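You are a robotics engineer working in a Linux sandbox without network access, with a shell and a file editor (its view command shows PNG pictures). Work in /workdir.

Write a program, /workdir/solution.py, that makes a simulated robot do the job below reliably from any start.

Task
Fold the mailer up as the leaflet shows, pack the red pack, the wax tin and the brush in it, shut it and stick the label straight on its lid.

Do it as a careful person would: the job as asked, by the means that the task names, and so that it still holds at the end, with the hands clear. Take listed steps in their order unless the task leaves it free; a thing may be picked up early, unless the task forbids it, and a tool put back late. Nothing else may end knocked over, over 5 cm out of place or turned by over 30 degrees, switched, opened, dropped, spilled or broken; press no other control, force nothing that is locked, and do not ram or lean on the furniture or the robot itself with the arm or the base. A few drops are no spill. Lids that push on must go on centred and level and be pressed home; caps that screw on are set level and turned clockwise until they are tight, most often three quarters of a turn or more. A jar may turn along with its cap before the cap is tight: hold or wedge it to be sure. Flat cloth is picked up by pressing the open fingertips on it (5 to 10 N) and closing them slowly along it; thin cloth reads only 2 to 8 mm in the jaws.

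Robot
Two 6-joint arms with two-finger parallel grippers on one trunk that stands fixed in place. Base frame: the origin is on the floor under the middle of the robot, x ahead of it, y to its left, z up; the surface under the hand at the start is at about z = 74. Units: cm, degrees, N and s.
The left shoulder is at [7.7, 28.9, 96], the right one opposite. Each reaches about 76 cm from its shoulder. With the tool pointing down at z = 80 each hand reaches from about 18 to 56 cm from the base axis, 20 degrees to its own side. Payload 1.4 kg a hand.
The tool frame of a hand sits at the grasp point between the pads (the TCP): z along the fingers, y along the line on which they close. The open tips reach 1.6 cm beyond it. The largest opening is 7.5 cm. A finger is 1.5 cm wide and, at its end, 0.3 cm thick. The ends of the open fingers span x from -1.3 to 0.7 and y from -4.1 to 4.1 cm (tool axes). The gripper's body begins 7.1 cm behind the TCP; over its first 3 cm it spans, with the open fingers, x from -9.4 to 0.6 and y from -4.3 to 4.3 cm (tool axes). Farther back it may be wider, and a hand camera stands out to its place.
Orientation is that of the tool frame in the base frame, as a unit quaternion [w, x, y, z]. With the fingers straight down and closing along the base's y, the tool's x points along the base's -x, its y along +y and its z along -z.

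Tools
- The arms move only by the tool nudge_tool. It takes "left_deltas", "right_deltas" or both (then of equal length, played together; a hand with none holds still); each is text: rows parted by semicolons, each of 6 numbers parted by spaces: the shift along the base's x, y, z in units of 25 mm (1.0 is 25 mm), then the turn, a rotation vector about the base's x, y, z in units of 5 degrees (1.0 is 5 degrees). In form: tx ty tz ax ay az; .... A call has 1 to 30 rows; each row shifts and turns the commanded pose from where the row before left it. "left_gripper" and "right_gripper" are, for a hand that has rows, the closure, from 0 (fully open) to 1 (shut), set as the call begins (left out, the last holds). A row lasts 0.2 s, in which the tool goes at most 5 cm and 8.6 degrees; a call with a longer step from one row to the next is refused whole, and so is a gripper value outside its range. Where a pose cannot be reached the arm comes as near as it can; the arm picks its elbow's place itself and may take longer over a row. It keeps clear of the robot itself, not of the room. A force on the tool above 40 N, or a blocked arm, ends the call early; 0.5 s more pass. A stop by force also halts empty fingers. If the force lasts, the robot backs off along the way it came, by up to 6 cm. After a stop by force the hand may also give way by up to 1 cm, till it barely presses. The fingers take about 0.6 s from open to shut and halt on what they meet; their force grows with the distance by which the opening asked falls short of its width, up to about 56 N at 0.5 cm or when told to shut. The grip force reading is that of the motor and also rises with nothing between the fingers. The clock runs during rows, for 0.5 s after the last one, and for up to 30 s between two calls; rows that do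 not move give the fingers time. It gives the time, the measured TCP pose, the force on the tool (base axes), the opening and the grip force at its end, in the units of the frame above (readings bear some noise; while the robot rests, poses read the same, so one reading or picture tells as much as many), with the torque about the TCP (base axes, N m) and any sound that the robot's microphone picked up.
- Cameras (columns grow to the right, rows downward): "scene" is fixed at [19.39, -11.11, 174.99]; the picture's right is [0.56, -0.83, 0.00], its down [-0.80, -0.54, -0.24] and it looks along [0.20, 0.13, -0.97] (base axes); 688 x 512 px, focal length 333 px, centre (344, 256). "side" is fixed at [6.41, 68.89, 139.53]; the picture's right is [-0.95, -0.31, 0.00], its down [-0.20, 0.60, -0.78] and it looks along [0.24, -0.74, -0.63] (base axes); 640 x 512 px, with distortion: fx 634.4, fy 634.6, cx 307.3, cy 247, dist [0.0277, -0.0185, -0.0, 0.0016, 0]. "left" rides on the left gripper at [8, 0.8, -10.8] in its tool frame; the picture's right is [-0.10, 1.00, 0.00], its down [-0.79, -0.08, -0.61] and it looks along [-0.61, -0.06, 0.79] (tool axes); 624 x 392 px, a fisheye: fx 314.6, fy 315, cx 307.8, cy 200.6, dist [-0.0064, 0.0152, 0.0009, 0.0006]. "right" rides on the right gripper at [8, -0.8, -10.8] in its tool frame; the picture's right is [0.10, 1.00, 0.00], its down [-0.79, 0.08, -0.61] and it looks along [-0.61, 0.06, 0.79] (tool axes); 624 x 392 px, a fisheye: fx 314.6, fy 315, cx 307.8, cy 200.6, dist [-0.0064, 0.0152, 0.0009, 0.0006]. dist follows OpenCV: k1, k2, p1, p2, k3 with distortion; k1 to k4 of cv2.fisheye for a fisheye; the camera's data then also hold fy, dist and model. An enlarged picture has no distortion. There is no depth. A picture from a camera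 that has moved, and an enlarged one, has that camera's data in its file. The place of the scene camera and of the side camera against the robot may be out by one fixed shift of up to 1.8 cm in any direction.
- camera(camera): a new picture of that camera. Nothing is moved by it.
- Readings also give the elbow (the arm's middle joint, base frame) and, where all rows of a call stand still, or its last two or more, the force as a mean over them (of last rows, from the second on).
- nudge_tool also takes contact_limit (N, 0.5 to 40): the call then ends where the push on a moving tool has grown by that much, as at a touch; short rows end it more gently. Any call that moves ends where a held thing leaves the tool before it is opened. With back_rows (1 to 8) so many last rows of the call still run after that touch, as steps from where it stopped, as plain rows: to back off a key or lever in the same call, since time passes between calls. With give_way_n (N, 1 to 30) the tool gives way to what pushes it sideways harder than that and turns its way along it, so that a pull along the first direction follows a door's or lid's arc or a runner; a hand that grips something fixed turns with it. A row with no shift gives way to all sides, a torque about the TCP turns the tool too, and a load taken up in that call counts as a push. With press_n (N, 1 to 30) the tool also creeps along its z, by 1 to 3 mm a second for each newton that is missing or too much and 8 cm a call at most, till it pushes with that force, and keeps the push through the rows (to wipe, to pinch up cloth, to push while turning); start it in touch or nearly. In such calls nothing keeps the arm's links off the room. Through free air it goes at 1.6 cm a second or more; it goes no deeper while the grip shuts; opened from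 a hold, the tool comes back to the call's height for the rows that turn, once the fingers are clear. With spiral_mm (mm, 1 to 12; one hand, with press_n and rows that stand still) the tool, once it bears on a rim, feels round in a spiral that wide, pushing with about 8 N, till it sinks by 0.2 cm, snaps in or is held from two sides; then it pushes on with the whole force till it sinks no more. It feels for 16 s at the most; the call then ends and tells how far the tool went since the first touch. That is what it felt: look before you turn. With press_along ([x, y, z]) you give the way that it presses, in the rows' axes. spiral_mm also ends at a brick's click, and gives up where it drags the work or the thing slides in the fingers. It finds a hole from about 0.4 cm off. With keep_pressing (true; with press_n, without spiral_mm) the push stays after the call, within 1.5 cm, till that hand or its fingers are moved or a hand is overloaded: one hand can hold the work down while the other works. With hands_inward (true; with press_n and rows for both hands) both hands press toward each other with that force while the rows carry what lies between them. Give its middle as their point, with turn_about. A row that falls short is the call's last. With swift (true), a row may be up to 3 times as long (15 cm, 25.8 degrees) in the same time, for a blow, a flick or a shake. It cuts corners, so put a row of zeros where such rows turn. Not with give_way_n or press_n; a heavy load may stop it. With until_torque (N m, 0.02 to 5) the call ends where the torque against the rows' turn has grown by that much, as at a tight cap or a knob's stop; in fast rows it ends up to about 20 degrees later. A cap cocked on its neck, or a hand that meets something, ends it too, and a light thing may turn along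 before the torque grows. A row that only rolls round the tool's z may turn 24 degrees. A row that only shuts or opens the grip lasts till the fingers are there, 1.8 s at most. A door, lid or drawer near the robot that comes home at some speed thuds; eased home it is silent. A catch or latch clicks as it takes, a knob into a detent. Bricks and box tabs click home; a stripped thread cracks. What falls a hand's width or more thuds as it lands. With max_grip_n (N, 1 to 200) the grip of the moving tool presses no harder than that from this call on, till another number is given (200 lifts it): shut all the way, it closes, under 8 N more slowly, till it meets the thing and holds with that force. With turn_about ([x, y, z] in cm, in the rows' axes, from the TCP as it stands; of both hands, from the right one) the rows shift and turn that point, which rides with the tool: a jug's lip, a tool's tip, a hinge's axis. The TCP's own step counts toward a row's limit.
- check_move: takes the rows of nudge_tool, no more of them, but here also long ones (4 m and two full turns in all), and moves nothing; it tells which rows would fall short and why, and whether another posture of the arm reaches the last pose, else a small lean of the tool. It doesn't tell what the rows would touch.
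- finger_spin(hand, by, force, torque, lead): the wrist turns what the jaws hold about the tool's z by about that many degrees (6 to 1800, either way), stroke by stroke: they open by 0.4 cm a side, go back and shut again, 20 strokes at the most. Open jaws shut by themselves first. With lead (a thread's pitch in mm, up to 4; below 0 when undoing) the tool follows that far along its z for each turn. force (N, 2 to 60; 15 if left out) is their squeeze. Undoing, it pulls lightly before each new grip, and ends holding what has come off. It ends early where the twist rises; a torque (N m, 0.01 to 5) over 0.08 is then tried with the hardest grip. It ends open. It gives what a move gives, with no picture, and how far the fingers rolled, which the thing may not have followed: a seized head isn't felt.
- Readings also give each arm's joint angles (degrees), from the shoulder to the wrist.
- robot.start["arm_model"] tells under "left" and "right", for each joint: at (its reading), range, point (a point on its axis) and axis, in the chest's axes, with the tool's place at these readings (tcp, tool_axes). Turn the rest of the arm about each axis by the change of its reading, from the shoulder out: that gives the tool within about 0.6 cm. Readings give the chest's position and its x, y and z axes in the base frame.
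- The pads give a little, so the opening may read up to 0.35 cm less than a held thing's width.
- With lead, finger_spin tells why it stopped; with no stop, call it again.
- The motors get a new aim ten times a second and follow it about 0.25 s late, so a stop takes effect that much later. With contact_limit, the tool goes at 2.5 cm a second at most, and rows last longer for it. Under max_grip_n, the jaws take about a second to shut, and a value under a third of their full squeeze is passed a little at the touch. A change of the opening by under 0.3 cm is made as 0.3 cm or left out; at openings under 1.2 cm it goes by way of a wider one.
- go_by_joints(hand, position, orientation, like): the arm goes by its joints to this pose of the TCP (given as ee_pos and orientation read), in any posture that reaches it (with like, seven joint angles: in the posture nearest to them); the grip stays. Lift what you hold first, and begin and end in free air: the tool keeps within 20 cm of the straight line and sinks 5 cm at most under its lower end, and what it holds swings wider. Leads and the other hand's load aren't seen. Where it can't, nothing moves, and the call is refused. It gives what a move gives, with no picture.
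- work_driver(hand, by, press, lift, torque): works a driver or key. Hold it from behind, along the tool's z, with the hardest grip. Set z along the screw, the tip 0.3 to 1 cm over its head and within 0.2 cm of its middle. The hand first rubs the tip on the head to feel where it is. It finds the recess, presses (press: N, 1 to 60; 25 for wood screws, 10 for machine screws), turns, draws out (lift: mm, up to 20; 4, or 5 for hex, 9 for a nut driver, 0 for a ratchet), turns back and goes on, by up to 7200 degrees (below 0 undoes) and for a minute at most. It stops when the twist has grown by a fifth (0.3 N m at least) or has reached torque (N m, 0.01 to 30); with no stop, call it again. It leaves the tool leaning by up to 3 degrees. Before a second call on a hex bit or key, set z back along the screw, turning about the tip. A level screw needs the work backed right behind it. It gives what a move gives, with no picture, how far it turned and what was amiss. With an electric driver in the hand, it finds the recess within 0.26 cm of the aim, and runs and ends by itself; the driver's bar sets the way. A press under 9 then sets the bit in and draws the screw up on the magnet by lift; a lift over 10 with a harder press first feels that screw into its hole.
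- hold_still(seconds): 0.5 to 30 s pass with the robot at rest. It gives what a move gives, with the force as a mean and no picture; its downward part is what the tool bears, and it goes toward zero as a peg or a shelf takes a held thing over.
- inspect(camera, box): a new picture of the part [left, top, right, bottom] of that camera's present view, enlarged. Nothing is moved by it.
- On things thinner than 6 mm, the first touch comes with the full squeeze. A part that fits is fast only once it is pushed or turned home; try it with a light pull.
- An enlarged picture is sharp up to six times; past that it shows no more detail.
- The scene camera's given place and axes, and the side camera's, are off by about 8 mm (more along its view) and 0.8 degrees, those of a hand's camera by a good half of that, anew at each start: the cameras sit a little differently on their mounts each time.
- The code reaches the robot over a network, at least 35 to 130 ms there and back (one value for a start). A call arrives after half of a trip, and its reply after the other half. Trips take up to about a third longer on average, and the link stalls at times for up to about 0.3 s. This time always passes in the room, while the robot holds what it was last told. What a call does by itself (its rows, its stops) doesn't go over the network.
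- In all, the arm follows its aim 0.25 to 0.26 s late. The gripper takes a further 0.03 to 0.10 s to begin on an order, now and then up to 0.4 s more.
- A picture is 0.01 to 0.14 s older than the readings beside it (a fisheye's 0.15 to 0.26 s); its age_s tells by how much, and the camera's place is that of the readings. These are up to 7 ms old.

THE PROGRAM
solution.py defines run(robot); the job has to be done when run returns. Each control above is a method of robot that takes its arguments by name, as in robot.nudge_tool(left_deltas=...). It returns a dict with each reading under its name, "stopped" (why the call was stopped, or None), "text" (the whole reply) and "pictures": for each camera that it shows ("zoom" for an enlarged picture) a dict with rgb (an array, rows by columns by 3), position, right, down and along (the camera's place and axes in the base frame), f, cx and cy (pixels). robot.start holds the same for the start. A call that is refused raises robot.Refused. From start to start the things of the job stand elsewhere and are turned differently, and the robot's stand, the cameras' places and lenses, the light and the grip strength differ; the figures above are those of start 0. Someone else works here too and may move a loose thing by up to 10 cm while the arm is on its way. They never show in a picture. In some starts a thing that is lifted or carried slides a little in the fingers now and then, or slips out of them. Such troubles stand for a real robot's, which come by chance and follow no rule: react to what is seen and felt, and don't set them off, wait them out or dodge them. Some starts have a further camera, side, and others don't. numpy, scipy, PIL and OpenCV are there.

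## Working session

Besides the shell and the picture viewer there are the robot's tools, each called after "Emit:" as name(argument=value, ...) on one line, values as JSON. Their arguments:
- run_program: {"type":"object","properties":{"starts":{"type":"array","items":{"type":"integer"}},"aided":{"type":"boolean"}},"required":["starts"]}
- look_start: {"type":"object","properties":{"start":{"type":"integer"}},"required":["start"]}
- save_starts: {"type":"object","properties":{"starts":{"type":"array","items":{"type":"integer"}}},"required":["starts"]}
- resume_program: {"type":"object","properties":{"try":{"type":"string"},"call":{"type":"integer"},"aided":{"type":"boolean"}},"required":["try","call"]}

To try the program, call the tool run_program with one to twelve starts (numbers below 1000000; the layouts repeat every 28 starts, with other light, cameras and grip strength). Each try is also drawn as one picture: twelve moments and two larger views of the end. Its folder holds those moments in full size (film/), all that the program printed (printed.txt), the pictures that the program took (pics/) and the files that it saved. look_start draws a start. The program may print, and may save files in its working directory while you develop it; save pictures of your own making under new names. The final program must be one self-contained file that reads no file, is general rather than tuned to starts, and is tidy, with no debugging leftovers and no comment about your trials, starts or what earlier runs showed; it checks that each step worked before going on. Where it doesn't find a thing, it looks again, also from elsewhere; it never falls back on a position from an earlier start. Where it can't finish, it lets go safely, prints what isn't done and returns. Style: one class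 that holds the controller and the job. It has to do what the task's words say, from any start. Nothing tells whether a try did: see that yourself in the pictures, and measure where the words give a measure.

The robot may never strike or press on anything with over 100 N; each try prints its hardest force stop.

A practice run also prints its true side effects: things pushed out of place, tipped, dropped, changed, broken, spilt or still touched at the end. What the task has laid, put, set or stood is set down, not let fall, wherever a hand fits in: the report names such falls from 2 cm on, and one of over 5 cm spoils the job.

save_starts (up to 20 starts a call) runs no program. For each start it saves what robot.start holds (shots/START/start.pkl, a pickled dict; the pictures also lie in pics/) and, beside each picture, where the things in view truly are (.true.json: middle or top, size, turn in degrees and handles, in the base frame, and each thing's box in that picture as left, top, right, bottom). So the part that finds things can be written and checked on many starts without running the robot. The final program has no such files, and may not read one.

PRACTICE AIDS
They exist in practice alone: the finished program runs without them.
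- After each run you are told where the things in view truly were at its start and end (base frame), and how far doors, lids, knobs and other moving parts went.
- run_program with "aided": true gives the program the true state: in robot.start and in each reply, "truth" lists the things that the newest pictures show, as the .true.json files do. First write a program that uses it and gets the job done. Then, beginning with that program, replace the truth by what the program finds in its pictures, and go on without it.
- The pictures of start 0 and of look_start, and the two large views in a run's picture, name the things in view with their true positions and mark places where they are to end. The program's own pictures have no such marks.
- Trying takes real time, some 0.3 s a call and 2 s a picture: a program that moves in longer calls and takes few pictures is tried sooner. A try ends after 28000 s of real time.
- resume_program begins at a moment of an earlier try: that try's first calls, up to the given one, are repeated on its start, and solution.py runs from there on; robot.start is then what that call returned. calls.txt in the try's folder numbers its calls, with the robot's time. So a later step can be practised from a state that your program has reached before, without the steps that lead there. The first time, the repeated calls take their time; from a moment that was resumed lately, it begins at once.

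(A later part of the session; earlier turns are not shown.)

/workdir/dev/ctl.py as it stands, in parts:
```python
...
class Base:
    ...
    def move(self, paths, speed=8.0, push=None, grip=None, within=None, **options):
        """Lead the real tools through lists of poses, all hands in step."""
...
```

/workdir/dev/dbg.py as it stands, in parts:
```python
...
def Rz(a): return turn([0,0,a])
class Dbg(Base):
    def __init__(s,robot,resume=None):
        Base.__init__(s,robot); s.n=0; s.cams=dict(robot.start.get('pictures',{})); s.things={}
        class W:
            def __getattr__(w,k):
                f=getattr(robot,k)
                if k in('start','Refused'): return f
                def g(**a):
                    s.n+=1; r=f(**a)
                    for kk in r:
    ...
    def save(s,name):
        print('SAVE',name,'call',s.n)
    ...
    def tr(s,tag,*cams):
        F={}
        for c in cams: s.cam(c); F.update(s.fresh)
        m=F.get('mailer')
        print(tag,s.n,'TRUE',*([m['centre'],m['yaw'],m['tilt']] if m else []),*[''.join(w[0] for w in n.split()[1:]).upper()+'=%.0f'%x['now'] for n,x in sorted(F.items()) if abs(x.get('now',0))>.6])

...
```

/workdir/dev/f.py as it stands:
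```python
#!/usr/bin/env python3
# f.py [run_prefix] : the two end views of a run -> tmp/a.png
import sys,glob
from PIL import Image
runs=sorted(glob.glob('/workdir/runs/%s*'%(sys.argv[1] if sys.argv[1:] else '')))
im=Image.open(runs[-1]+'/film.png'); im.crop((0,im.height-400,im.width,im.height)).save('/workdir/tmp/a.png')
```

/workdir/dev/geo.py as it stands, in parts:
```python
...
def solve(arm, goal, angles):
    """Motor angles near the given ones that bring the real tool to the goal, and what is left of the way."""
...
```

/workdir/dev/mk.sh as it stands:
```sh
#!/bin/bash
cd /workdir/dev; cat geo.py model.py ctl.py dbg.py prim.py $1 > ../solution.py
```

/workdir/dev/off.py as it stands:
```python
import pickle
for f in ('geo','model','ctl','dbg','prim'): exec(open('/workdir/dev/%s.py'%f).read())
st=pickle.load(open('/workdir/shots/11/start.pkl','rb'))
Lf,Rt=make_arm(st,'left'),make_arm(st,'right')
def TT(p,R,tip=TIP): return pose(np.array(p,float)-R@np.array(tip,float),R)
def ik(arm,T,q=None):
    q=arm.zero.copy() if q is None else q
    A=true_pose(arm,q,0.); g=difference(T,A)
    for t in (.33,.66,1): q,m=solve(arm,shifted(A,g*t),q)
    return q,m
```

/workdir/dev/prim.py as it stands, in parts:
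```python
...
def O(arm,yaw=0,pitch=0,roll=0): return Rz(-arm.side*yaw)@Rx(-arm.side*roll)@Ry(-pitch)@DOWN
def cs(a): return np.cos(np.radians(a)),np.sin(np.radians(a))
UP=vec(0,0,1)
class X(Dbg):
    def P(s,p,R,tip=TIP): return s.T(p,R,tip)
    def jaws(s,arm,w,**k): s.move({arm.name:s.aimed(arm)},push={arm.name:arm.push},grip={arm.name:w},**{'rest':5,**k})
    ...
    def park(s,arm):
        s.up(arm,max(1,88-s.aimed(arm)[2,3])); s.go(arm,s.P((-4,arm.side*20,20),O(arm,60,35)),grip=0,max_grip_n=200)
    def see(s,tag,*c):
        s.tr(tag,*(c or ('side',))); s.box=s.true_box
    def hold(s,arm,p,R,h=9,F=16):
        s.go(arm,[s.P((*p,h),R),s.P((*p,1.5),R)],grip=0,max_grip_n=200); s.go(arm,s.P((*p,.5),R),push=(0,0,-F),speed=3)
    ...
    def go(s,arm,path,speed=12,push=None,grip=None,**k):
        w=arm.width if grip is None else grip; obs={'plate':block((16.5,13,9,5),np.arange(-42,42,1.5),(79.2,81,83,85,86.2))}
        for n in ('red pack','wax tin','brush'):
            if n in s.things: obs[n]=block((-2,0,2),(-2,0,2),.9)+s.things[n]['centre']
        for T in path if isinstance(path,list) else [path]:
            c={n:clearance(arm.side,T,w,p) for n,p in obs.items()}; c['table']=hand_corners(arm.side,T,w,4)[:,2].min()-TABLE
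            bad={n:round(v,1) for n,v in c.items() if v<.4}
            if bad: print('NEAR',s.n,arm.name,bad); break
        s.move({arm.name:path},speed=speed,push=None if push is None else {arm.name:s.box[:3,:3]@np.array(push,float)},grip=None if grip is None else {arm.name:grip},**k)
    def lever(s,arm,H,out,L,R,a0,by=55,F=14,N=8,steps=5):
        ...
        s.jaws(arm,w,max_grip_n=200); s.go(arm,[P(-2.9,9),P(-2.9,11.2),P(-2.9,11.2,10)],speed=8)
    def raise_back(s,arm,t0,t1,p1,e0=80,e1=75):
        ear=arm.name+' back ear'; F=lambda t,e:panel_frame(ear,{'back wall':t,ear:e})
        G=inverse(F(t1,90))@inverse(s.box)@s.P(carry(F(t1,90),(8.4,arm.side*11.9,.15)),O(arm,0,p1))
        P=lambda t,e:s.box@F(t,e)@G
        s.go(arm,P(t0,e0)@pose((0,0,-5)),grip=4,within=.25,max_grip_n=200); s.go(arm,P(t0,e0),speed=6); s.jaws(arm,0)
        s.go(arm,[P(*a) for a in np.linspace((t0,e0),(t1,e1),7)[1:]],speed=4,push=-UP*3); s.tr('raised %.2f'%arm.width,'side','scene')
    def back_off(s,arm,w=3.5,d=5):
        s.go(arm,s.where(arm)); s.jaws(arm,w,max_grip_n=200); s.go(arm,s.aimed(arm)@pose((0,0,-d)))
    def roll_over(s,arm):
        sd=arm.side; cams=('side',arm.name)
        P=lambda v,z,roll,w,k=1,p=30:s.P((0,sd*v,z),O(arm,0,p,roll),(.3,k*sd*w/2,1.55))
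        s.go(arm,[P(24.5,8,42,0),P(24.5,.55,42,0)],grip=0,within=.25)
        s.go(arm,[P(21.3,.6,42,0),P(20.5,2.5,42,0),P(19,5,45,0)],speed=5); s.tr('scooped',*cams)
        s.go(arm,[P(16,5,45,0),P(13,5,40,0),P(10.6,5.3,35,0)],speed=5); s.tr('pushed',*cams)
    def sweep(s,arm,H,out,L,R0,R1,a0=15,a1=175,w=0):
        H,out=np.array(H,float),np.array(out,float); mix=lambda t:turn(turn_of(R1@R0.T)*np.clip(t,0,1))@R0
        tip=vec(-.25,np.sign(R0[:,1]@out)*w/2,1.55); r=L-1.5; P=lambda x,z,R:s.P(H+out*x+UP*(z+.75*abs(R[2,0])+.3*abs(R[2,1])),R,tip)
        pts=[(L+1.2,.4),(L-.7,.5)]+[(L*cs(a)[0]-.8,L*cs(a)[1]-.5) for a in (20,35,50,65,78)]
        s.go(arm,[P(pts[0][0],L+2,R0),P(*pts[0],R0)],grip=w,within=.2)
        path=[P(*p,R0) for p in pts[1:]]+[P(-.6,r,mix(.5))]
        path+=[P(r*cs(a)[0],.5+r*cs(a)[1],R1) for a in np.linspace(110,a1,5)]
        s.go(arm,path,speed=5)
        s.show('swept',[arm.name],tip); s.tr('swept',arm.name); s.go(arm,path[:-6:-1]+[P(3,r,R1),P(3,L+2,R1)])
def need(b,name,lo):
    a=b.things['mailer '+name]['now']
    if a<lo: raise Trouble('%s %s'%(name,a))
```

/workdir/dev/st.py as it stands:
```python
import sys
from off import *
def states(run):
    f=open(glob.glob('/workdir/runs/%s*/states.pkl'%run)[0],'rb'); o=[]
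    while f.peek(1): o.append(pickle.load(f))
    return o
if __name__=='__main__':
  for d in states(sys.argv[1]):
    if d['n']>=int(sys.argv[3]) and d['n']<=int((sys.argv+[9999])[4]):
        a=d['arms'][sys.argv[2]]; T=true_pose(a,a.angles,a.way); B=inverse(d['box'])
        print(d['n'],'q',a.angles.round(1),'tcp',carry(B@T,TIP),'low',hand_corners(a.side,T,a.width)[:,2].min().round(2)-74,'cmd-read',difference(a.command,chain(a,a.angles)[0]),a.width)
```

Emit:
resume_program(try="041_start11", call=199, aided=true)

```text
start 11: the program ran to its end; ended at 369 s after 8 calls; force stops 0; side effects: so mailer left front ear is still touched; picture: runs/042_start11/film.png
truly, at the start (base frame, cm): mailer middle [40.7, 4.3, 74.1], turned -89.0 degrees; red pack middle [36.5, -25.7, 74.8], turned -16.0 degrees; mailer inside top [41.1, 4.3, 74.3], turned -89.0 degrees; wax tin middle [55.3, -17.1, 74.8], turned 142.0 degrees; brush middle [45.2, -26.0, 74.9], turned 73.0 degrees; label middle [39.4, 39.2, 81.5], turned -87.0 degrees; mailer right inner wall middle [40.9, -15.6, 74.1], turned to 0.0 degrees (shut 90.0, open 0.0); mailer left front ear middle [31.9, 16.2, 74.1], turned to -0.0 degrees (shut 90.0, open 0.0); mailer front wall middle [31.9, 4.2, 74.1], turned to 0.0 degrees (shut 90.0, open 0.0); mailer right wall top middle [40.8, -12.2, 74.1], turned to 0.0 degrees (shut 90.0, open 0.0); mailer right outer wall middle [40.8, -8.7, 74.1], turned to -0.0 degrees (shut 90.0, open 0.0); mailer right front ear middle [32.1, -7.8, 74.1], turned to -0.0 degrees (shut 90.0, open 0.0); mailer left outer wall middle [40.5, 17.3, 74.1], turned to -0.0 degrees (shut 90.0, open 0.0); mailer left wall top middle [40.5, 20.8, 74.1],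 turned to 0.0 degrees (shut 90.0, open 0.0); mailer left inner wall middle [40.5, 24.2, 74.1], turned to 0.0 degrees (shut 90.0, open 0.0); mailer right back ear middle [49.5, -7.6, 74.1], turned to 0.0 degrees (shut 90.0, open 0.0)
truly, at the end (base frame, cm): mailer middle [38.3, 5.8, 75.0], turned -90.0 degrees; red pack middle [36.5, -25.7, 74.8], turned -16.0 degrees; mailer inside top [38.7, 5.8, 75.1], turned -90.0 degrees; wax tin middle [55.3, -17.1, 74.8], turned 142.0 degrees; brush middle [45.2, -26.0, 74.9], turned 73.0 degrees; label middle [39.4, 39.2, 81.5], turned -87.0 degrees; mailer left front ear middle [35.0, 15.2, 79.0], turned to 92.6 degrees (shut 90.0, open 0.0); mailer left outer wall middle [38.4, 18.8, 75.0], turned to 0.1 degrees (shut 90.0, open 0.0); mailer left wall top middle [38.4, 22.3, 75.0], turned to 0.1 degrees (shut 90.0, open 0.0); mailer left back ear middle [46.2, 15.8, 77.3], turned to 75.8 degrees (shut 90.0, open 0.0); mailer left inner wall middle [38.4, 25.7, 75.0], turned to 0.0 degrees (shut 90.0, open 0.0); mailer front wall middle [32.5, 5.8, 78.9], turned to 77.5 degrees (shut 90.0, open 0.0); mailer back wall middle [46.9, 5.7, 75.0], turned to 23.2 degrees (shut 90.0, open 0.0); mailer left lid wing middle [55.4, 16.7, 77.2], turned to 0.4 degrees (shut 90.0, open 0.0); mailer right front ear middle [34.9, -3.5, 79.0], turned to 93.5 degrees (shut 90.0, open 0.0); mailer right inner wall middle [38.3, -14.0, 75.9], turned to 17.7 degrees (shut 90.0, open 0.0)
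truly, parts that move: mailer right inner wall turns from 90 (shut) to 0 (open) degrees: 0 at the start, 0 to 17.7 on the way, 17.7 at the end; mailer left front ear turns from 90 (shut) to 0 (open) degrees: -0 at the start, -0 to 93.9 on the way, 92.6 at the end; mailer front wall turns from 90 (shut) to 0 (open) degrees: 0 at the start, 0 to 77.7 on the way, 77.5 at the end; mailer right wall top turns from 90 (shut) to 0 (open) degrees: 0 at the start, 0 to 0 on the way, 0 at the end; mailer right outer wall turns from 90 (shut) to 0 (open) degrees: -0 at the start, -0 to -0 on the way, -0 at the end; mailer right front ear turns from 90 (shut) to 0 (open) degrees: -0 at the start, -0 to 93.7 on the way, 93.5 at the end; mailer left outer wall turns from 90 (shut) to 0 (open) degrees: -0 at the start, -0 to 0.1 on the way, 0.1 at the end; mailer left wall top turns from 90 (shut) to 0 (open) degrees: 0 at the start, 0 to 0.1 on the way, 0.1 at the end
 200 TRUE [38.2, 6.2, 74.1] -92.0 0 BW=51 FW=78 LBE=76 LFE=94 RBE=80
NEAR 200 left {'table': np.float64(-0.3)}
NEAR 202 left {'table': np.float64(-0.5)}
rest 207 TRUE [38.3, 5.8, 75.0] -90.0 8 BW=23 FW=78 LBE=76 LFE=93 RFE=94 RIW=18
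TROUBLE Trouble('the left arm cannot reach [47. 17. 84.] [13. 81.  9. 86. 79.  8.]') [('go', 531), ('raise_back', 505), ('go', 460)] b.raise_back(L,b.things['mailer back wall']['now'],92,52); b.see('','right'); b.save('held
```

```bash
cd /workdir/dev; cat > e1.py <<'EOF'
def go(robot):
    b=X(robot,('040',186)); L,R=b.left,b.right; b.see('','right')
    b.go(R,b.P((4,-10,12),O(R,0,20))); b.raise_back(R,0,48,52,80,82); b.see('','right')
    b.go(L,b.P((0,12,14),O(L,0,20)))
    b.raise_back(L,48,90,47,then=lambda:(b.back_off(R,3,4),b.park(R))); b.see('','right'); b.save('held')
    b.roll_over(R)
EOF
sed -i 's/e0=80,e1=75):/e0=80,e1=75,then=None):/; s/s.go(arm,P(t0,e0),speed=6); s.jaws(arm,0)$/s.go(arm,P(t0,e0),speed=6); s.jaws(arm,0); then and then()/' prim.py; ./mk.sh e1.py
```

```text
(no output)
```

Emit:
resume_program(try="040_start11", call=186, aided=true)

```text
start 11: the program ran to its end; ended at 382 s after 31 calls; force stops 0; side effects: so mailer left back ear is still touched; so mailer right inner is still touched; picture: runs/043_start11/film.png
truly, at the start (base frame, cm): mailer middle [40.7, 4.3, 74.1], turned -89.0 degrees; red pack middle [36.5, -25.7, 74.8], turned -16.0 degrees; mailer inside top [41.1, 4.3, 74.3], turned -89.0 degrees; wax tin middle [55.3, -17.1, 74.8], turned 142.0 degrees; brush middle [45.2, -26.0, 74.9], turned 73.0 degrees; label middle [39.4, 39.2, 81.5], turned -87.0 degrees; mailer right inner wall middle [40.9, -15.6, 74.1], turned to 0.0 degrees (shut 90.0, open 0.0); mailer left front ear middle [31.9, 16.2, 74.1], turned to -0.0 degrees (shut 90.0, open 0.0); mailer front wall middle [31.9, 4.2, 74.1], turned to 0.0 degrees (shut 90.0, open 0.0); mailer right wall top middle [40.8, -12.2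, 74.1], turned to 0.0 degrees (shut 90.0, open 0.0); mailer right outer wall middle [40.8, -8.7, 74.1], turned to -0.0 degrees (shut 90.0, open 0.0); mailer right front ear middle [32.1, -7.8, 74.1], turned to -0.0 degrees (shut 90.0, open 0.0); mailer left outer wall middle [40.5, 17.3, 74.1], turned to -0.0 degrees (shut 90.0, open 0.0); mailer left wall top middle [40.5, 20.8, 74.1], turned to 0.0 degrees (shut 90.0, open 0.0); mailer left inner wall middle [40.5, 24.2, 74.1], turned to 0.0 degrees (shut 90.0, open 0.0); mailer right back ear middle [49.5, -7.6, 74.1], turned to 0.0 degrees (shut 90.0, open 0.0)
truly, at the end (base frame, cm): mailer middle [38.7, 7.1, 74.1], turned -94.0 degrees; red pack middle [36.5, -25.7, 74.8], turned -16.0 degrees; mailer inside top [39.1, 7.0, 74.3], turned -94.0 degrees; wax tin middle [55.3, -17.1, 74.8], turned 142.0 degrees; brush middle [45.2, -26.0, 74.9], turned 73.0 degrees; label middle [39.4, 39.2, 81.5], turned -87.0 degrees; mailer left back ear middle [42.6, 16.7, 77.1], turned to 81.0 degrees (shut 90.0, open 0.0); mailer right inner wall middle [37.7, -6.4, 78.2], turned to 41.3 degrees (shut 90.0, open 0.0); mailer right wall top middle [37.5, -8.8, 75.9], turned to 86.9 degrees (shut 90.0, open 0.0); mailer left outer wall middle [39.7, 20.0, 74.2], turned to 0.0 degrees (shut 90.0, open 0.0); mailer right outer wall middle [37.7, -5.8, 74.8], turned to 12.6 degrees (shut 90.0, open 0.0); mailer left front ear middle [35.5, 16.7, 77.6], turned to 93.6 degrees (shut 90.0, open 0.0); mailer right back ear middle [41.1, -3.0, 77.1], turned to 80.9 degrees (shut 90.0, open 0.0); mailer right front ear middle [34.1, -2.0, 77.6], turned to 93.5 degrees (shut 90.0, open 0.0); mailer left wall top middle [39.9, 23.5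, 74.2], turned to 0.1 degrees (shut 90.0, open 0.0); mailer right lid wing middle [43.4, -4.4, 86.0], turned to 0.2 degrees (shut 90.0, open 0.0)
truly, parts that move: mailer right inner wall turns from 90 (shut) to 0 (open) degrees: 0 at the start, 0 to 41.3 on the way, 41.3 at the end; mailer left front ear turns from 90 (shut) to 0 (open) degrees: -0 at the start, -0 to 93.6 on the way, 93.6 at the end; mailer front wall turns from 90 (shut) to 0 (open) degrees: 0 at the start, 0 to 77.6 on the way, 77.6 at the end; mailer right wall top turns from 90 (shut) to 0 (open) degrees: 0 at the start, 0 to 86.9 on the way, 86.9 at the end; mailer right outer wall turns from 90 (shut) to 0 (open) degrees: -0 at the start, -0 to 12.7 on the way, 12.6 at the end; mailer right front ear turns from 90 (shut) to 0 (open) degrees: -0 at the start, -0 to 93.7 on the way, 93.5 at the end; mailer left outer wall turns from 90 (shut) to 0 (open) degrees: -0 at the start, -0 to -0 on the way, 0 at the end; mailer left wall top turns from 90 (shut) to 0 (open) degrees: 0 at the start, 0 to 0.1 on the way, 0.1 at the end
 187 TRUE [38.9, 5.9, 74.2] -92.0 0 FW=78 LFE=94 RBE=80 RFE=94 RIW=18
raised 0.21 195 TRUE [38.2, 5.9, 74.1] -92.0 0 BW=47 FW=78 LBE=80 RBE=82 RFE=94 RIW=18
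 196 TRUE [38.2, 5.9, 74.1] -92.0 0 BW=47 FW=78 LBE=80 RBE=82 RFE=94 RIW=18
raised 0.21 209 TRUE [38.3, 5.7, 74.2] -93.0 0 BW=90 FW=78 LBE=76 LFE=94
 210 TRUE [38.3, 5.7, 74.2] -93.0 0 BW=90 FW=78 LBE=76 LFE=94
SAVE held call 210
scooped 214 TRUE [38.4, 5.9, 74.1] -93.0 0 BW=90 LBE=77 LFE=94 RIW=34 ROW=10 RWT=8
pushed 217 TRUE [38.7, 7.1, 74.1] -94.0 0 LBE=81 LFE=94 RBE=81 RFE=94 RIW=41 ROW=13 RWT=87
```

```bash
cd /workdir/dev; python3 - <<'EOF'
s=open('prim.py').read()
a=s.index('    def roll_over('); b=s.index('    def sweep(')
s=s[:a]+'''    def roll_over(s,arm):
        sd=arm.side; cams=('side',arm.name)
        P=lambda v,z,roll,w=0,p=30:s.P((0,sd*v,z),O(arm,0,p,roll),(.3,sd*w/2,1.55))
        s.go(arm,[P(24.5,8,42),P(24.5,.55,42)],grip=0,within=.25)
        s.go(arm,[P(21.3,.6,42),P(20.3,3.5,42),P(18,7.3,45),P(14.5,9.9,40)],speed=5); s.tr('scooped',*cams)
        s.go(arm,[P(10,10.8,35),P(7,10,30),P(5.5,8,25)],speed=5); s.tr('pushed',*cams)
        s.go(arm,[P(8,11,30),P(13,13,35),P(19,14,35)]); s.tr('rest',*cams)
    def tuck_in(s,arm):
        sd=arm.side; cams=('side',arm.name); w=5
        P=lambda v,z,roll,w=0,p=32:s.P((0,sd*v,z),O(arm,0,p,roll),(.3,sd*w/2,1.55))
        s.go(arm,[P(20,11,35,w),P(19,6,35,w)],grip=w,within=.25)
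        s.go(arm,[P(13.5,7.5,35,w),P(11.2,6.3,30,w),P(10.2,4.6,22,w)],speed=5); s.tr('over',*cams); s.see('',arm.name)
        s.go(arm,P(10,4.4,0,w),speed=5); s.tr('down',*cams)
        for w,z in ((4,3.4),(3,2.7),(2,2.2),(0,2)):
            s.go(arm,P(10,z,0,max(w,1)),speed=5,grip=w,max_grip_n=25,rest=4); s.tr('w%.2f'%arm.width,*cams)
        s.jaws(arm,3,max_grip_n=200); s.tr('open',*cams)
    def flatten(s,arm,H,out,L,R):
        H,out=np.array(H,float),np.array(out,float); r=L-1.4; P=lambda x,z:s.P(H+out*x+UP*(z+.75*abs(R[2,0])),R)
        s.go(arm,[P(3.2,L+2),P(3.2,r)],grip=0,within=.3)
        path=[P(r*cs(a)[0],.4+r*cs(a)[1]) for a in np.linspace(90,178,6)]
        s.go(arm,path,speed=5); s.go(arm,path[-1],push=-UP*8,rest=6); s.tr('flat',arm.name); s.go(arm,path[::-1]+[P(3,r),P(3,L+2)])
'''+s[b:]
open('prim.py','w').write(s)
s=open('dbg.py').read()
s=s.replace("if abs(x.get('now',0))>.6])","if abs(x.get('now',0)-s.told.get(n,0))>1.4 and not s.told.update({n:x['now']})])").replace("class Dbg(Base):","class Dbg(Base):\n    told={}")
s=s.replace("[m['centre'],m['yaw'],m['tilt']]","['(%.1f %.1f %.1f y%d t%d)'%(*m['centre'][:2],m['centre'][2]-74,m['yaw']+90,m['tilt'])]").replace("'TRUE',","")
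open('dbg.py','w').write(s)
EOF
cat > e1.py <<'EOF'
def go(robot):
    b=X(robot,('040',186)); L,R=b.left,b.right; b.see('','right'); b.park(R)
    for A,B in ((L,R),(R,L)):
        b.hold(B,(3,B.side*3),O(B,60,30),13); b.go(A,b.P((8,A.side*13,10),O(A,0,20,5))); b.flatten(A,(8,A.side*9.5,0),(0,A.side,0),5.15,O(A,0,20,5)); b.park(A); b.park(B); b.see('',A.name)
    b.go(R,b.P((4,-10,12),O(R,0,20))); b.raise_back(R,0,48,52,90,88); b.see('','right')
    b.go(L,b.P((0,12,14),O(L,0,20)))
    b.raise_back(L,48,90,47,90,78,then=lambda:(b.back_off(R,3,4),b.park(R))); b.see('','right'); b.save('held')
    b.roll_over(R); b.see('','right'); b.save('creased'); b.tuck_in(R)
EOF
./mk.sh e1.py
```

```text
(no output)
```

Emit:
resume_program(try="040_start11", call=186, aided=true)

```text
start 11: the program ran to its end; ended at 455 s after 61 calls; force stops 1, the hardest at 40 N; side effects: so mailer left back ear is still touched; picture: runs/044_start11/film.png
truly, at the start (base frame, cm): mailer middle [40.7, 4.3, 74.1], turned -89.0 degrees; red pack middle [36.5, -25.7, 74.8], turned -16.0 degrees; mailer inside top [41.1, 4.3, 74.3], turned -89.0 degrees; wax tin middle [55.3, -17.1, 74.8], turned 142.0 degrees; brush middle [45.2, -26.0, 74.9], turned 73.0 degrees; label middle [39.4, 39.2, 81.5], turned -87.0 degrees; mailer right inner wall middle [40.9, -15.6, 74.1], turned to 0.0 degrees (shut 90.0, open 0.0); mailer left front ear middle [31.9, 16.2, 74.1], turned to -0.0 degrees (shut 90.0, open 0.0); mailer front wall middle [31.9, 4.2, 74.1], turned to 0.0 degrees (shut 90.0, open 0.0); mailer right wall top middle [40.8, -12.2, 74.1], turned to 0.0 degrees (shut 90.0, open 0.0); mailer right outer wall middle [40.8, -8.7, 74.1], turned to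 -0.0 degrees (shut 90.0, open 0.0); mailer right front ear middle [32.1, -7.8, 74.1], turned to -0.0 degrees (shut 90.0, open 0.0); mailer left outer wall middle [40.5, 17.3, 74.1], turned to -0.0 degrees (shut 90.0, open 0.0); mailer left wall top middle [40.5, 20.8, 74.1], turned to 0.0 degrees (shut 90.0, open 0.0); mailer left inner wall middle [40.5, 24.2, 74.1], turned to 0.0 degrees (shut 90.0, open 0.0); mailer right back ear middle [49.5, -7.6, 74.1], turned to 0.0 degrees (shut 90.0, open 0.0)
truly, at the end (base frame, cm): mailer middle [36.9, 6.3, 74.2], turned -93.0 degrees; red pack middle [36.5, -25.7, 74.8], turned -16.0 degrees; mailer inside top [37.3, 6.2, 74.4], turned -93.0 degrees; wax tin middle [55.3, -17.1, 74.8], turned 142.0 degrees; brush middle [45.2, -26.0, 74.9], turned 73.0 degrees; label middle [39.4, 39.2, 81.5], turned -87.0 degrees; mailer left back ear middle [40.8, 15.9, 77.5], turned to 81.6 degrees (shut 90.0, open 0.0); mailer right inner wall middle [35.9, -13.4, 75.4], turned to 19.2 degrees (shut 90.0, open 0.0); mailer left outer wall middle [37.6, 19.3, 74.3], turned to 0.2 degrees (shut 90.0, open 0.0); mailer left front ear middle [33.5, 15.8, 77.7], turned to 94.2 degrees (shut 90.0, open 0.0); mailer right wall top middle [36.1, -10.2, 74.3], turned to 1.1 degrees (shut 90.0, open 0.0); mailer left wall top middle [37.8, 22.7, 74.3], turned to 0.1 degrees (shut 90.0, open 0.0); mailer left lid wing middle [43.8, 16.9, 86.1], turned to 0.4 degrees (shut 90.0, open 0.0); mailer right outer wall middle [36.2, -6.7, 74.3], turned to 0.3 degrees (shut 90.0, open 0.0); mailer left inner wall middle [37.9, 26.2, 74.3], turned to 0.1 degrees (shut 90.0, open 0.0); mailer back wall middle [42.8, 6.0, 77.5], turned to 85.6 degrees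 (shut 90.0, open 0.0)
truly, parts that move: mailer right inner wall turns from 90 (shut) to 0 (open) degrees: 0 at the start, 0 to 19.2 on the way, 19.2 at the end; mailer left front ear turns from 90 (shut) to 0 (open) degrees: -0 at the start, -0 to 94.4 on the way, 94.2 at the end; mailer front wall turns from 90 (shut) to 0 (open) degrees: 0 at the start, 0 to 77.6 on the way, 77.6 at the end; mailer right wall top turns from 90 (shut) to 0 (open) degrees: 0 at the start, 0 to 1.1 on the way, 1.1 at the end; mailer right outer wall turns from 90 (shut) to 0 (open) degrees: -0 at the start, -0 to 0.3 on the way, 0.3 at the end; mailer right front ear turns from 90 (shut) to 0 (open) degrees: -0 at the start, -0 to 93.7 on the way, 93.5 at the end; mailer left outer wall turns from 90 (shut) to 0 (open) degrees: -0 at the start, -0 to 0.2 on the way, 0.2 at the end; mailer left wall top turns from 90 (shut) to 0 (open) degrees: 0 at the start, 0 to 0.1 on the way, 0.1 at the end
 187 (38.9 5.9 0.2 y-2 t0) FW=78 LFE=94 RBE=80 RFE=94 RIW=18
flat 199 (38.9 5.9 0.1 y-2 t0) LBE=172
 206 (38.9 5.9 0.2 y-2 t0)
flat 213 (38.9 5.9 0.1 y-2 t0) LBE=99 RBE=172
 220 (38.9 5.9 0.1 y-2 t0)
raised 0.21 228 (37.7 5.7 0.2 y-1 t0) BW=46 RBE=88
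 229 (37.7 5.7 0.2 y-1 t0)
raised 0.21 244 (36.8 5.9 0.2 y-2 t0) BW=86 LBE=80
 245 (36.8 5.8 0.2 y-2 t0)
SAVE held call 245
TROUBLE Trouble('stopped in row 6 (right hand): the force on the tool passed its limit at 40 N (the readings are from after the stop); the commanded pose is now the measured one') [('go', 550), ('roll_over', 514), ('go', 461)] b.roll_over(R); b.see('','right'); b.save('creased'); b.tuck_in(R)
```

```bash
cd /workdir/dev; sed -n 514p ../solution.py; python3 st.py 044 right 244; tail -3 ../runs/044*/calls.txt; python3 st.py 043 right 210 212;  python3 f.py 044
```

```text
        s.go(arm,[P(21.3,.6,42),P(20.3,3.5,42),P(18,7.3,45),P(14.5,9.9,40)],speed=5); s.tr('scooped',*cams)
246 q [ -2.3  30.8 153.6 -43.2  53.1  24.5] tcp [  0.44 -24.5    0.61] low 0.12999999999999545 cmd-read [ 0.45 -0.16  0.11  0.31 -0.65 -0.23] 0.0
247 q [  4.6  30.5 155.2 -47.3  57.9  31.3] tcp [ -0.12 -21.98   0.69] low 0.21999999999999886 cmd-read [-0.01 -0.01 -0.01 -0.04 -0.01  0.05] 0.0
245 449.1 s camera
246 453.2 s nudge_tool
247 455.1 s nudge_tool
211 q [ -2.9  31.3 151.6 -41.9  53.4  25.2] tcp [  0.47 -24.75   0.65] low 0.1700000000000017 cmd-read [ 0.42  0.1   0.07  0.17 -0.78 -0.02] 0.0
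212 q [  8.8  20.4 153.1 -39.3  60.4  37.2] tcp [  0.34 -19.7    4.82] low 4.340000000000003 cmd-read [-0.29  0.75  0.86  1.95  0.18  1.4 ] 0.0
```

View /workdir/tmp/a.png

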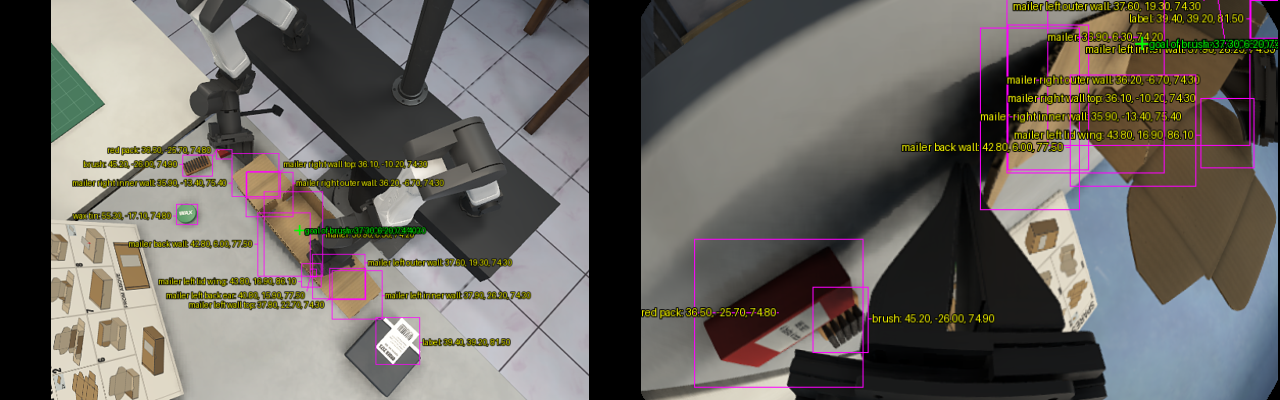

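```bash
cd /workdir/dev; python3 - <<'EOF'
s=open('prim.py').read()
s=s.replace("[P(24.5,8,42),P(24.5,.55,42)]","[P(24.5,8,42,0,5),P(24.5,.6,42,0,5)]").replace("[P(21.3,.6,42),P(20.3,3.5,42),P(18,7.3,45),P(14.5,9.9,40)]","[P(21.3,.7,42,0,5),P(20.3,3.5,42,0,5),P(18,7.3,42,0,12),P(14.5,9.9,38,0,25)]")
s=s.replace("        s.move({arm.name:path},speed","        if max(solve(arm,T,arm.aim)[0][2] for T in (path if isinstance(path,list) else [path]))>142: print('TIGHT',s.n)\n        s.move({arm.name:path},speed")
open('prim.py','w').write(s)
EOF
cat > e1.py <<'EOF'
def go(robot):
    b=X(robot,('044',245)); L,R=b.left,b.right; b.see('','right')
    b.roll_over(R); b.see('','right'); b.save('creased'); b.tuck_in(R)
EOF
./mk.sh e1.py
```

```text
(no output)
```

Emit:
resume_program(try="044_start11", call=245, aided=true)

```text
start 11: the program ran to its end; ended at 487 s after 38 calls; force stops 0; side effects: so mailer left back ear is still touched; so mailer right inner is still touched; so mailer left front ear is still touched; picture: runs/045_start11/film.png
truly, at the start (base frame, cm): mailer middle [40.7, 4.3, 74.1], turned -89.0 degrees; red pack middle [36.5, -25.7, 74.8], turned -16.0 degrees; mailer inside top [41.1, 4.3, 74.3], turned -89.0 degrees; wax tin middle [55.3, -17.1, 74.8], turned 142.0 degrees; brush middle [45.2, -26.0, 74.9], turned 73.0 degrees; label middle [39.4, 39.2, 81.5], turned -87.0 degrees; mailer right inner wall middle [40.9, -15.6, 74.1], turned to 0.0 degrees (shut 90.0, open 0.0); mailer left front ear middle [31.9, 16.2, 74.1], turned to -0.0 degrees (shut 90.0, open 0.0); mailer front wall middle [31.9, 4.2, 74.1], turned to 0.0 degrees (shut 90.0, open 0.0); mailer right wall top middle [40.8, -12.2, 74.1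], turned to 0.0 degrees (shut 90.0, open 0.0); mailer right outer wall middle [40.8, -8.7, 74.1], turned to -0.0 degrees (shut 90.0, open 0.0); mailer right front ear middle [32.1, -7.8, 74.1], turned to -0.0 degrees (shut 90.0, open 0.0); mailer left outer wall middle [40.5, 17.3, 74.1], turned to -0.0 degrees (shut 90.0, open 0.0); mailer left wall top middle [40.5, 20.8, 74.1], turned to 0.0 degrees (shut 90.0, open 0.0); mailer left inner wall middle [40.5, 24.2, 74.1], turned to 0.0 degrees (shut 90.0, open 0.0); mailer right back ear middle [49.5, -7.6, 74.1], turned to 0.0 degrees (shut 90.0, open 0.0)
truly, at the end (base frame, cm): mailer middle [36.8, 5.9, 74.2], turned -93.0 degrees; red pack middle [36.5, -25.7, 74.8], turned -16.0 degrees; mailer inside top [37.2, 5.8, 74.4], turned -93.0 degrees; wax tin middle [55.3, -17.1, 74.8], turned 142.0 degrees; brush middle [45.2, -26.0, 74.9], turned 73.0 degrees; label middle [39.4, 39.2, 81.5], turned -87.0 degrees; mailer right inner wall middle [36.3, -2.0, 78.3], turned to 106.1 degrees (shut 90.0, open 0.0); mailer left back ear middle [40.7, 15.6, 77.5], turned to 80.8 degrees (shut 90.0, open 0.0); mailer right outer wall middle [36.2, -4.0, 77.4], turned to 89.0 degrees (shut 90.0, open 0.0); mailer right wall top middle [36.2, -3.8, 80.8], turned to 44.7 degrees (shut 90.0, open 0.0); mailer right back ear middle [39.7, -3.8, 77.5], turned to 90.0 degrees (shut 90.0, open 0.0); mailer right front ear middle [32.5, -3.5, 77.6], turned to 89.3 degrees (shut 90.0, open 0.0); mailer left outer wall middle [37.5, 18.8, 74.2], turned to 0.2 degrees (shut 90.0, open 0.0); mailer left front ear middle [33.4, 15.3, 77.6], turned to 95.6 degrees (shut 90.0, open 0.0); mailer left wall top middle [37.6, 22.3,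 74.2], turned to 0.1 degrees (shut 90.0, open 0.0); mailer right lid wing middle [42.7, -5.5, 86.1], turned to 0.2 degrees (shut 90.0, open 0.0)
truly, parts that move: mailer right inner wall turns from 90 (shut) to 0 (open) degrees: 0 at the start, 0 to 117 on the way, 106.1 at the end; mailer left front ear turns from 90 (shut) to 0 (open) degrees: -0 at the start, -0 to 95.6 on the way, 95.6 at the end; mailer front wall turns from 90 (shut) to 0 (open) degrees: 0 at the start, 0 to 77.6 on the way, 77.6 at the end; mailer right wall top turns from 90 (shut) to 0 (open) degrees: 0 at the start, 0 to 59.7 on the way, 44.7 at the end; mailer right outer wall turns from 90 (shut) to 0 (open) degrees: -0 at the start, -0 to 91.2 on the way, 89 at the end; mailer right front ear turns from 90 (shut) to 0 (open) degrees: -0 at the start, -0 to 97.1 on the way, 89.3 at the end; mailer left outer wall turns from 90 (shut) to 0 (open) degrees: -0 at the start, -0 to 0.2 on the way, 0.2 at the end; mailer left wall top turns from 90 (shut) to 0 (open) degrees: 0 at the start, 0 to 0.1 on the way, 0.1 at the end
 246 (36.8 5.8 0.2 y-2 t0) BW=86 FW=78 LBE=80 LFE=94
scooped 252 (36.7 5.8 0.2 y-3 t1) RIW=35 ROW=45 RWT=9
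pushed 255 (36.8 5.8 0.2 y-3 t1) RBE=101 RFE=94 RIW=47 ROW=91 RWT=32
TIGHT 255
rest 258 (36.8 5.8 0.2 y-3 t1) RIW=22 RWT=13
 259 (36.8 5.8 0.2 y-3 t1)
SAVE creased call 259
TIGHT 259
TIGHT 261
over 264 (36.8 5.8 0.2 y-3 t1) RBE=105 RIW=47 RWT=46
 265 (36.8 5.8 0.2 y-3 t1)
down 268 (36.8 5.8 0.2 y-3 t1) RFE=97 RIW=59 RWT=60
w3.93 271 (36.8 5.8 0.2 y-3 t1) RBE=102 RIW=73
w2.95 274 (36.8 5.9 0.2 y-3 t1) RBE=97 RFE=94 RIW=95 RWT=54
w2.11 277 (36.8 5.9 0.2 y-3 t1) LFE=96 RBE=93 RFE=92 RIW=110 RWT=50
w1.57 280 (36.8 5.9 0.2 y-3 t1) RBE=90 RFE=90 RIW=117
open 283 (36.8 5.9 0.2 y-3 t1) RIW=106 ROW=89 RWT=45
```

```bash
cd /workdir; ls; ls dev; ls runs | tail -5; cat dev/mk.sh; wc -l dev/*.py
```

```text
dev
pics
runs
shots
solution.py
start0
tmp
a1.py
a2.py
a3.py
a4.py
calib.pkl
core0.py
ctl.py
dbg.py
dry.py
e1.py
e2.py
f.py
fits.pkl
g1.py
g2.py
geo.py
j1.py
k1.py
lay.py
mk.sh
model.py
off.py
ortho.py
p.sh
prim.py
st.py
u.py
v.py
vis0.py
041_start11
042_start11
043_start11
044_start11
045_start11
#!/bin/bash
cd /workdir/dev; cat geo.py model.py ctl.py dbg.py prim.py $1 > ../solution.py
   32 dev/a1.py
   19 dev/a2.py
   31 dev/a3.py
   21 dev/a4.py
   97 dev/core0.py
  120 dev/ctl.py
   64 dev/dbg.py
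   27 dev/dry.py
    3 dev/e1.py
   32 dev/e2.py
    6 dev/f.py
    7 dev/g1.py
   15 dev/g2.py
  153 dev/geo.py
   21 dev/j1.py
   16 dev/k1.py
    7 dev/lay.py
   79 dev/model.py
   10 dev/off.py
   15 dev/ortho.py
  127 dev/prim.py
   11 dev/st.py
   23 dev/u.py
   14 dev/v.py
   56 dev/vis0.py
 1006 total
```

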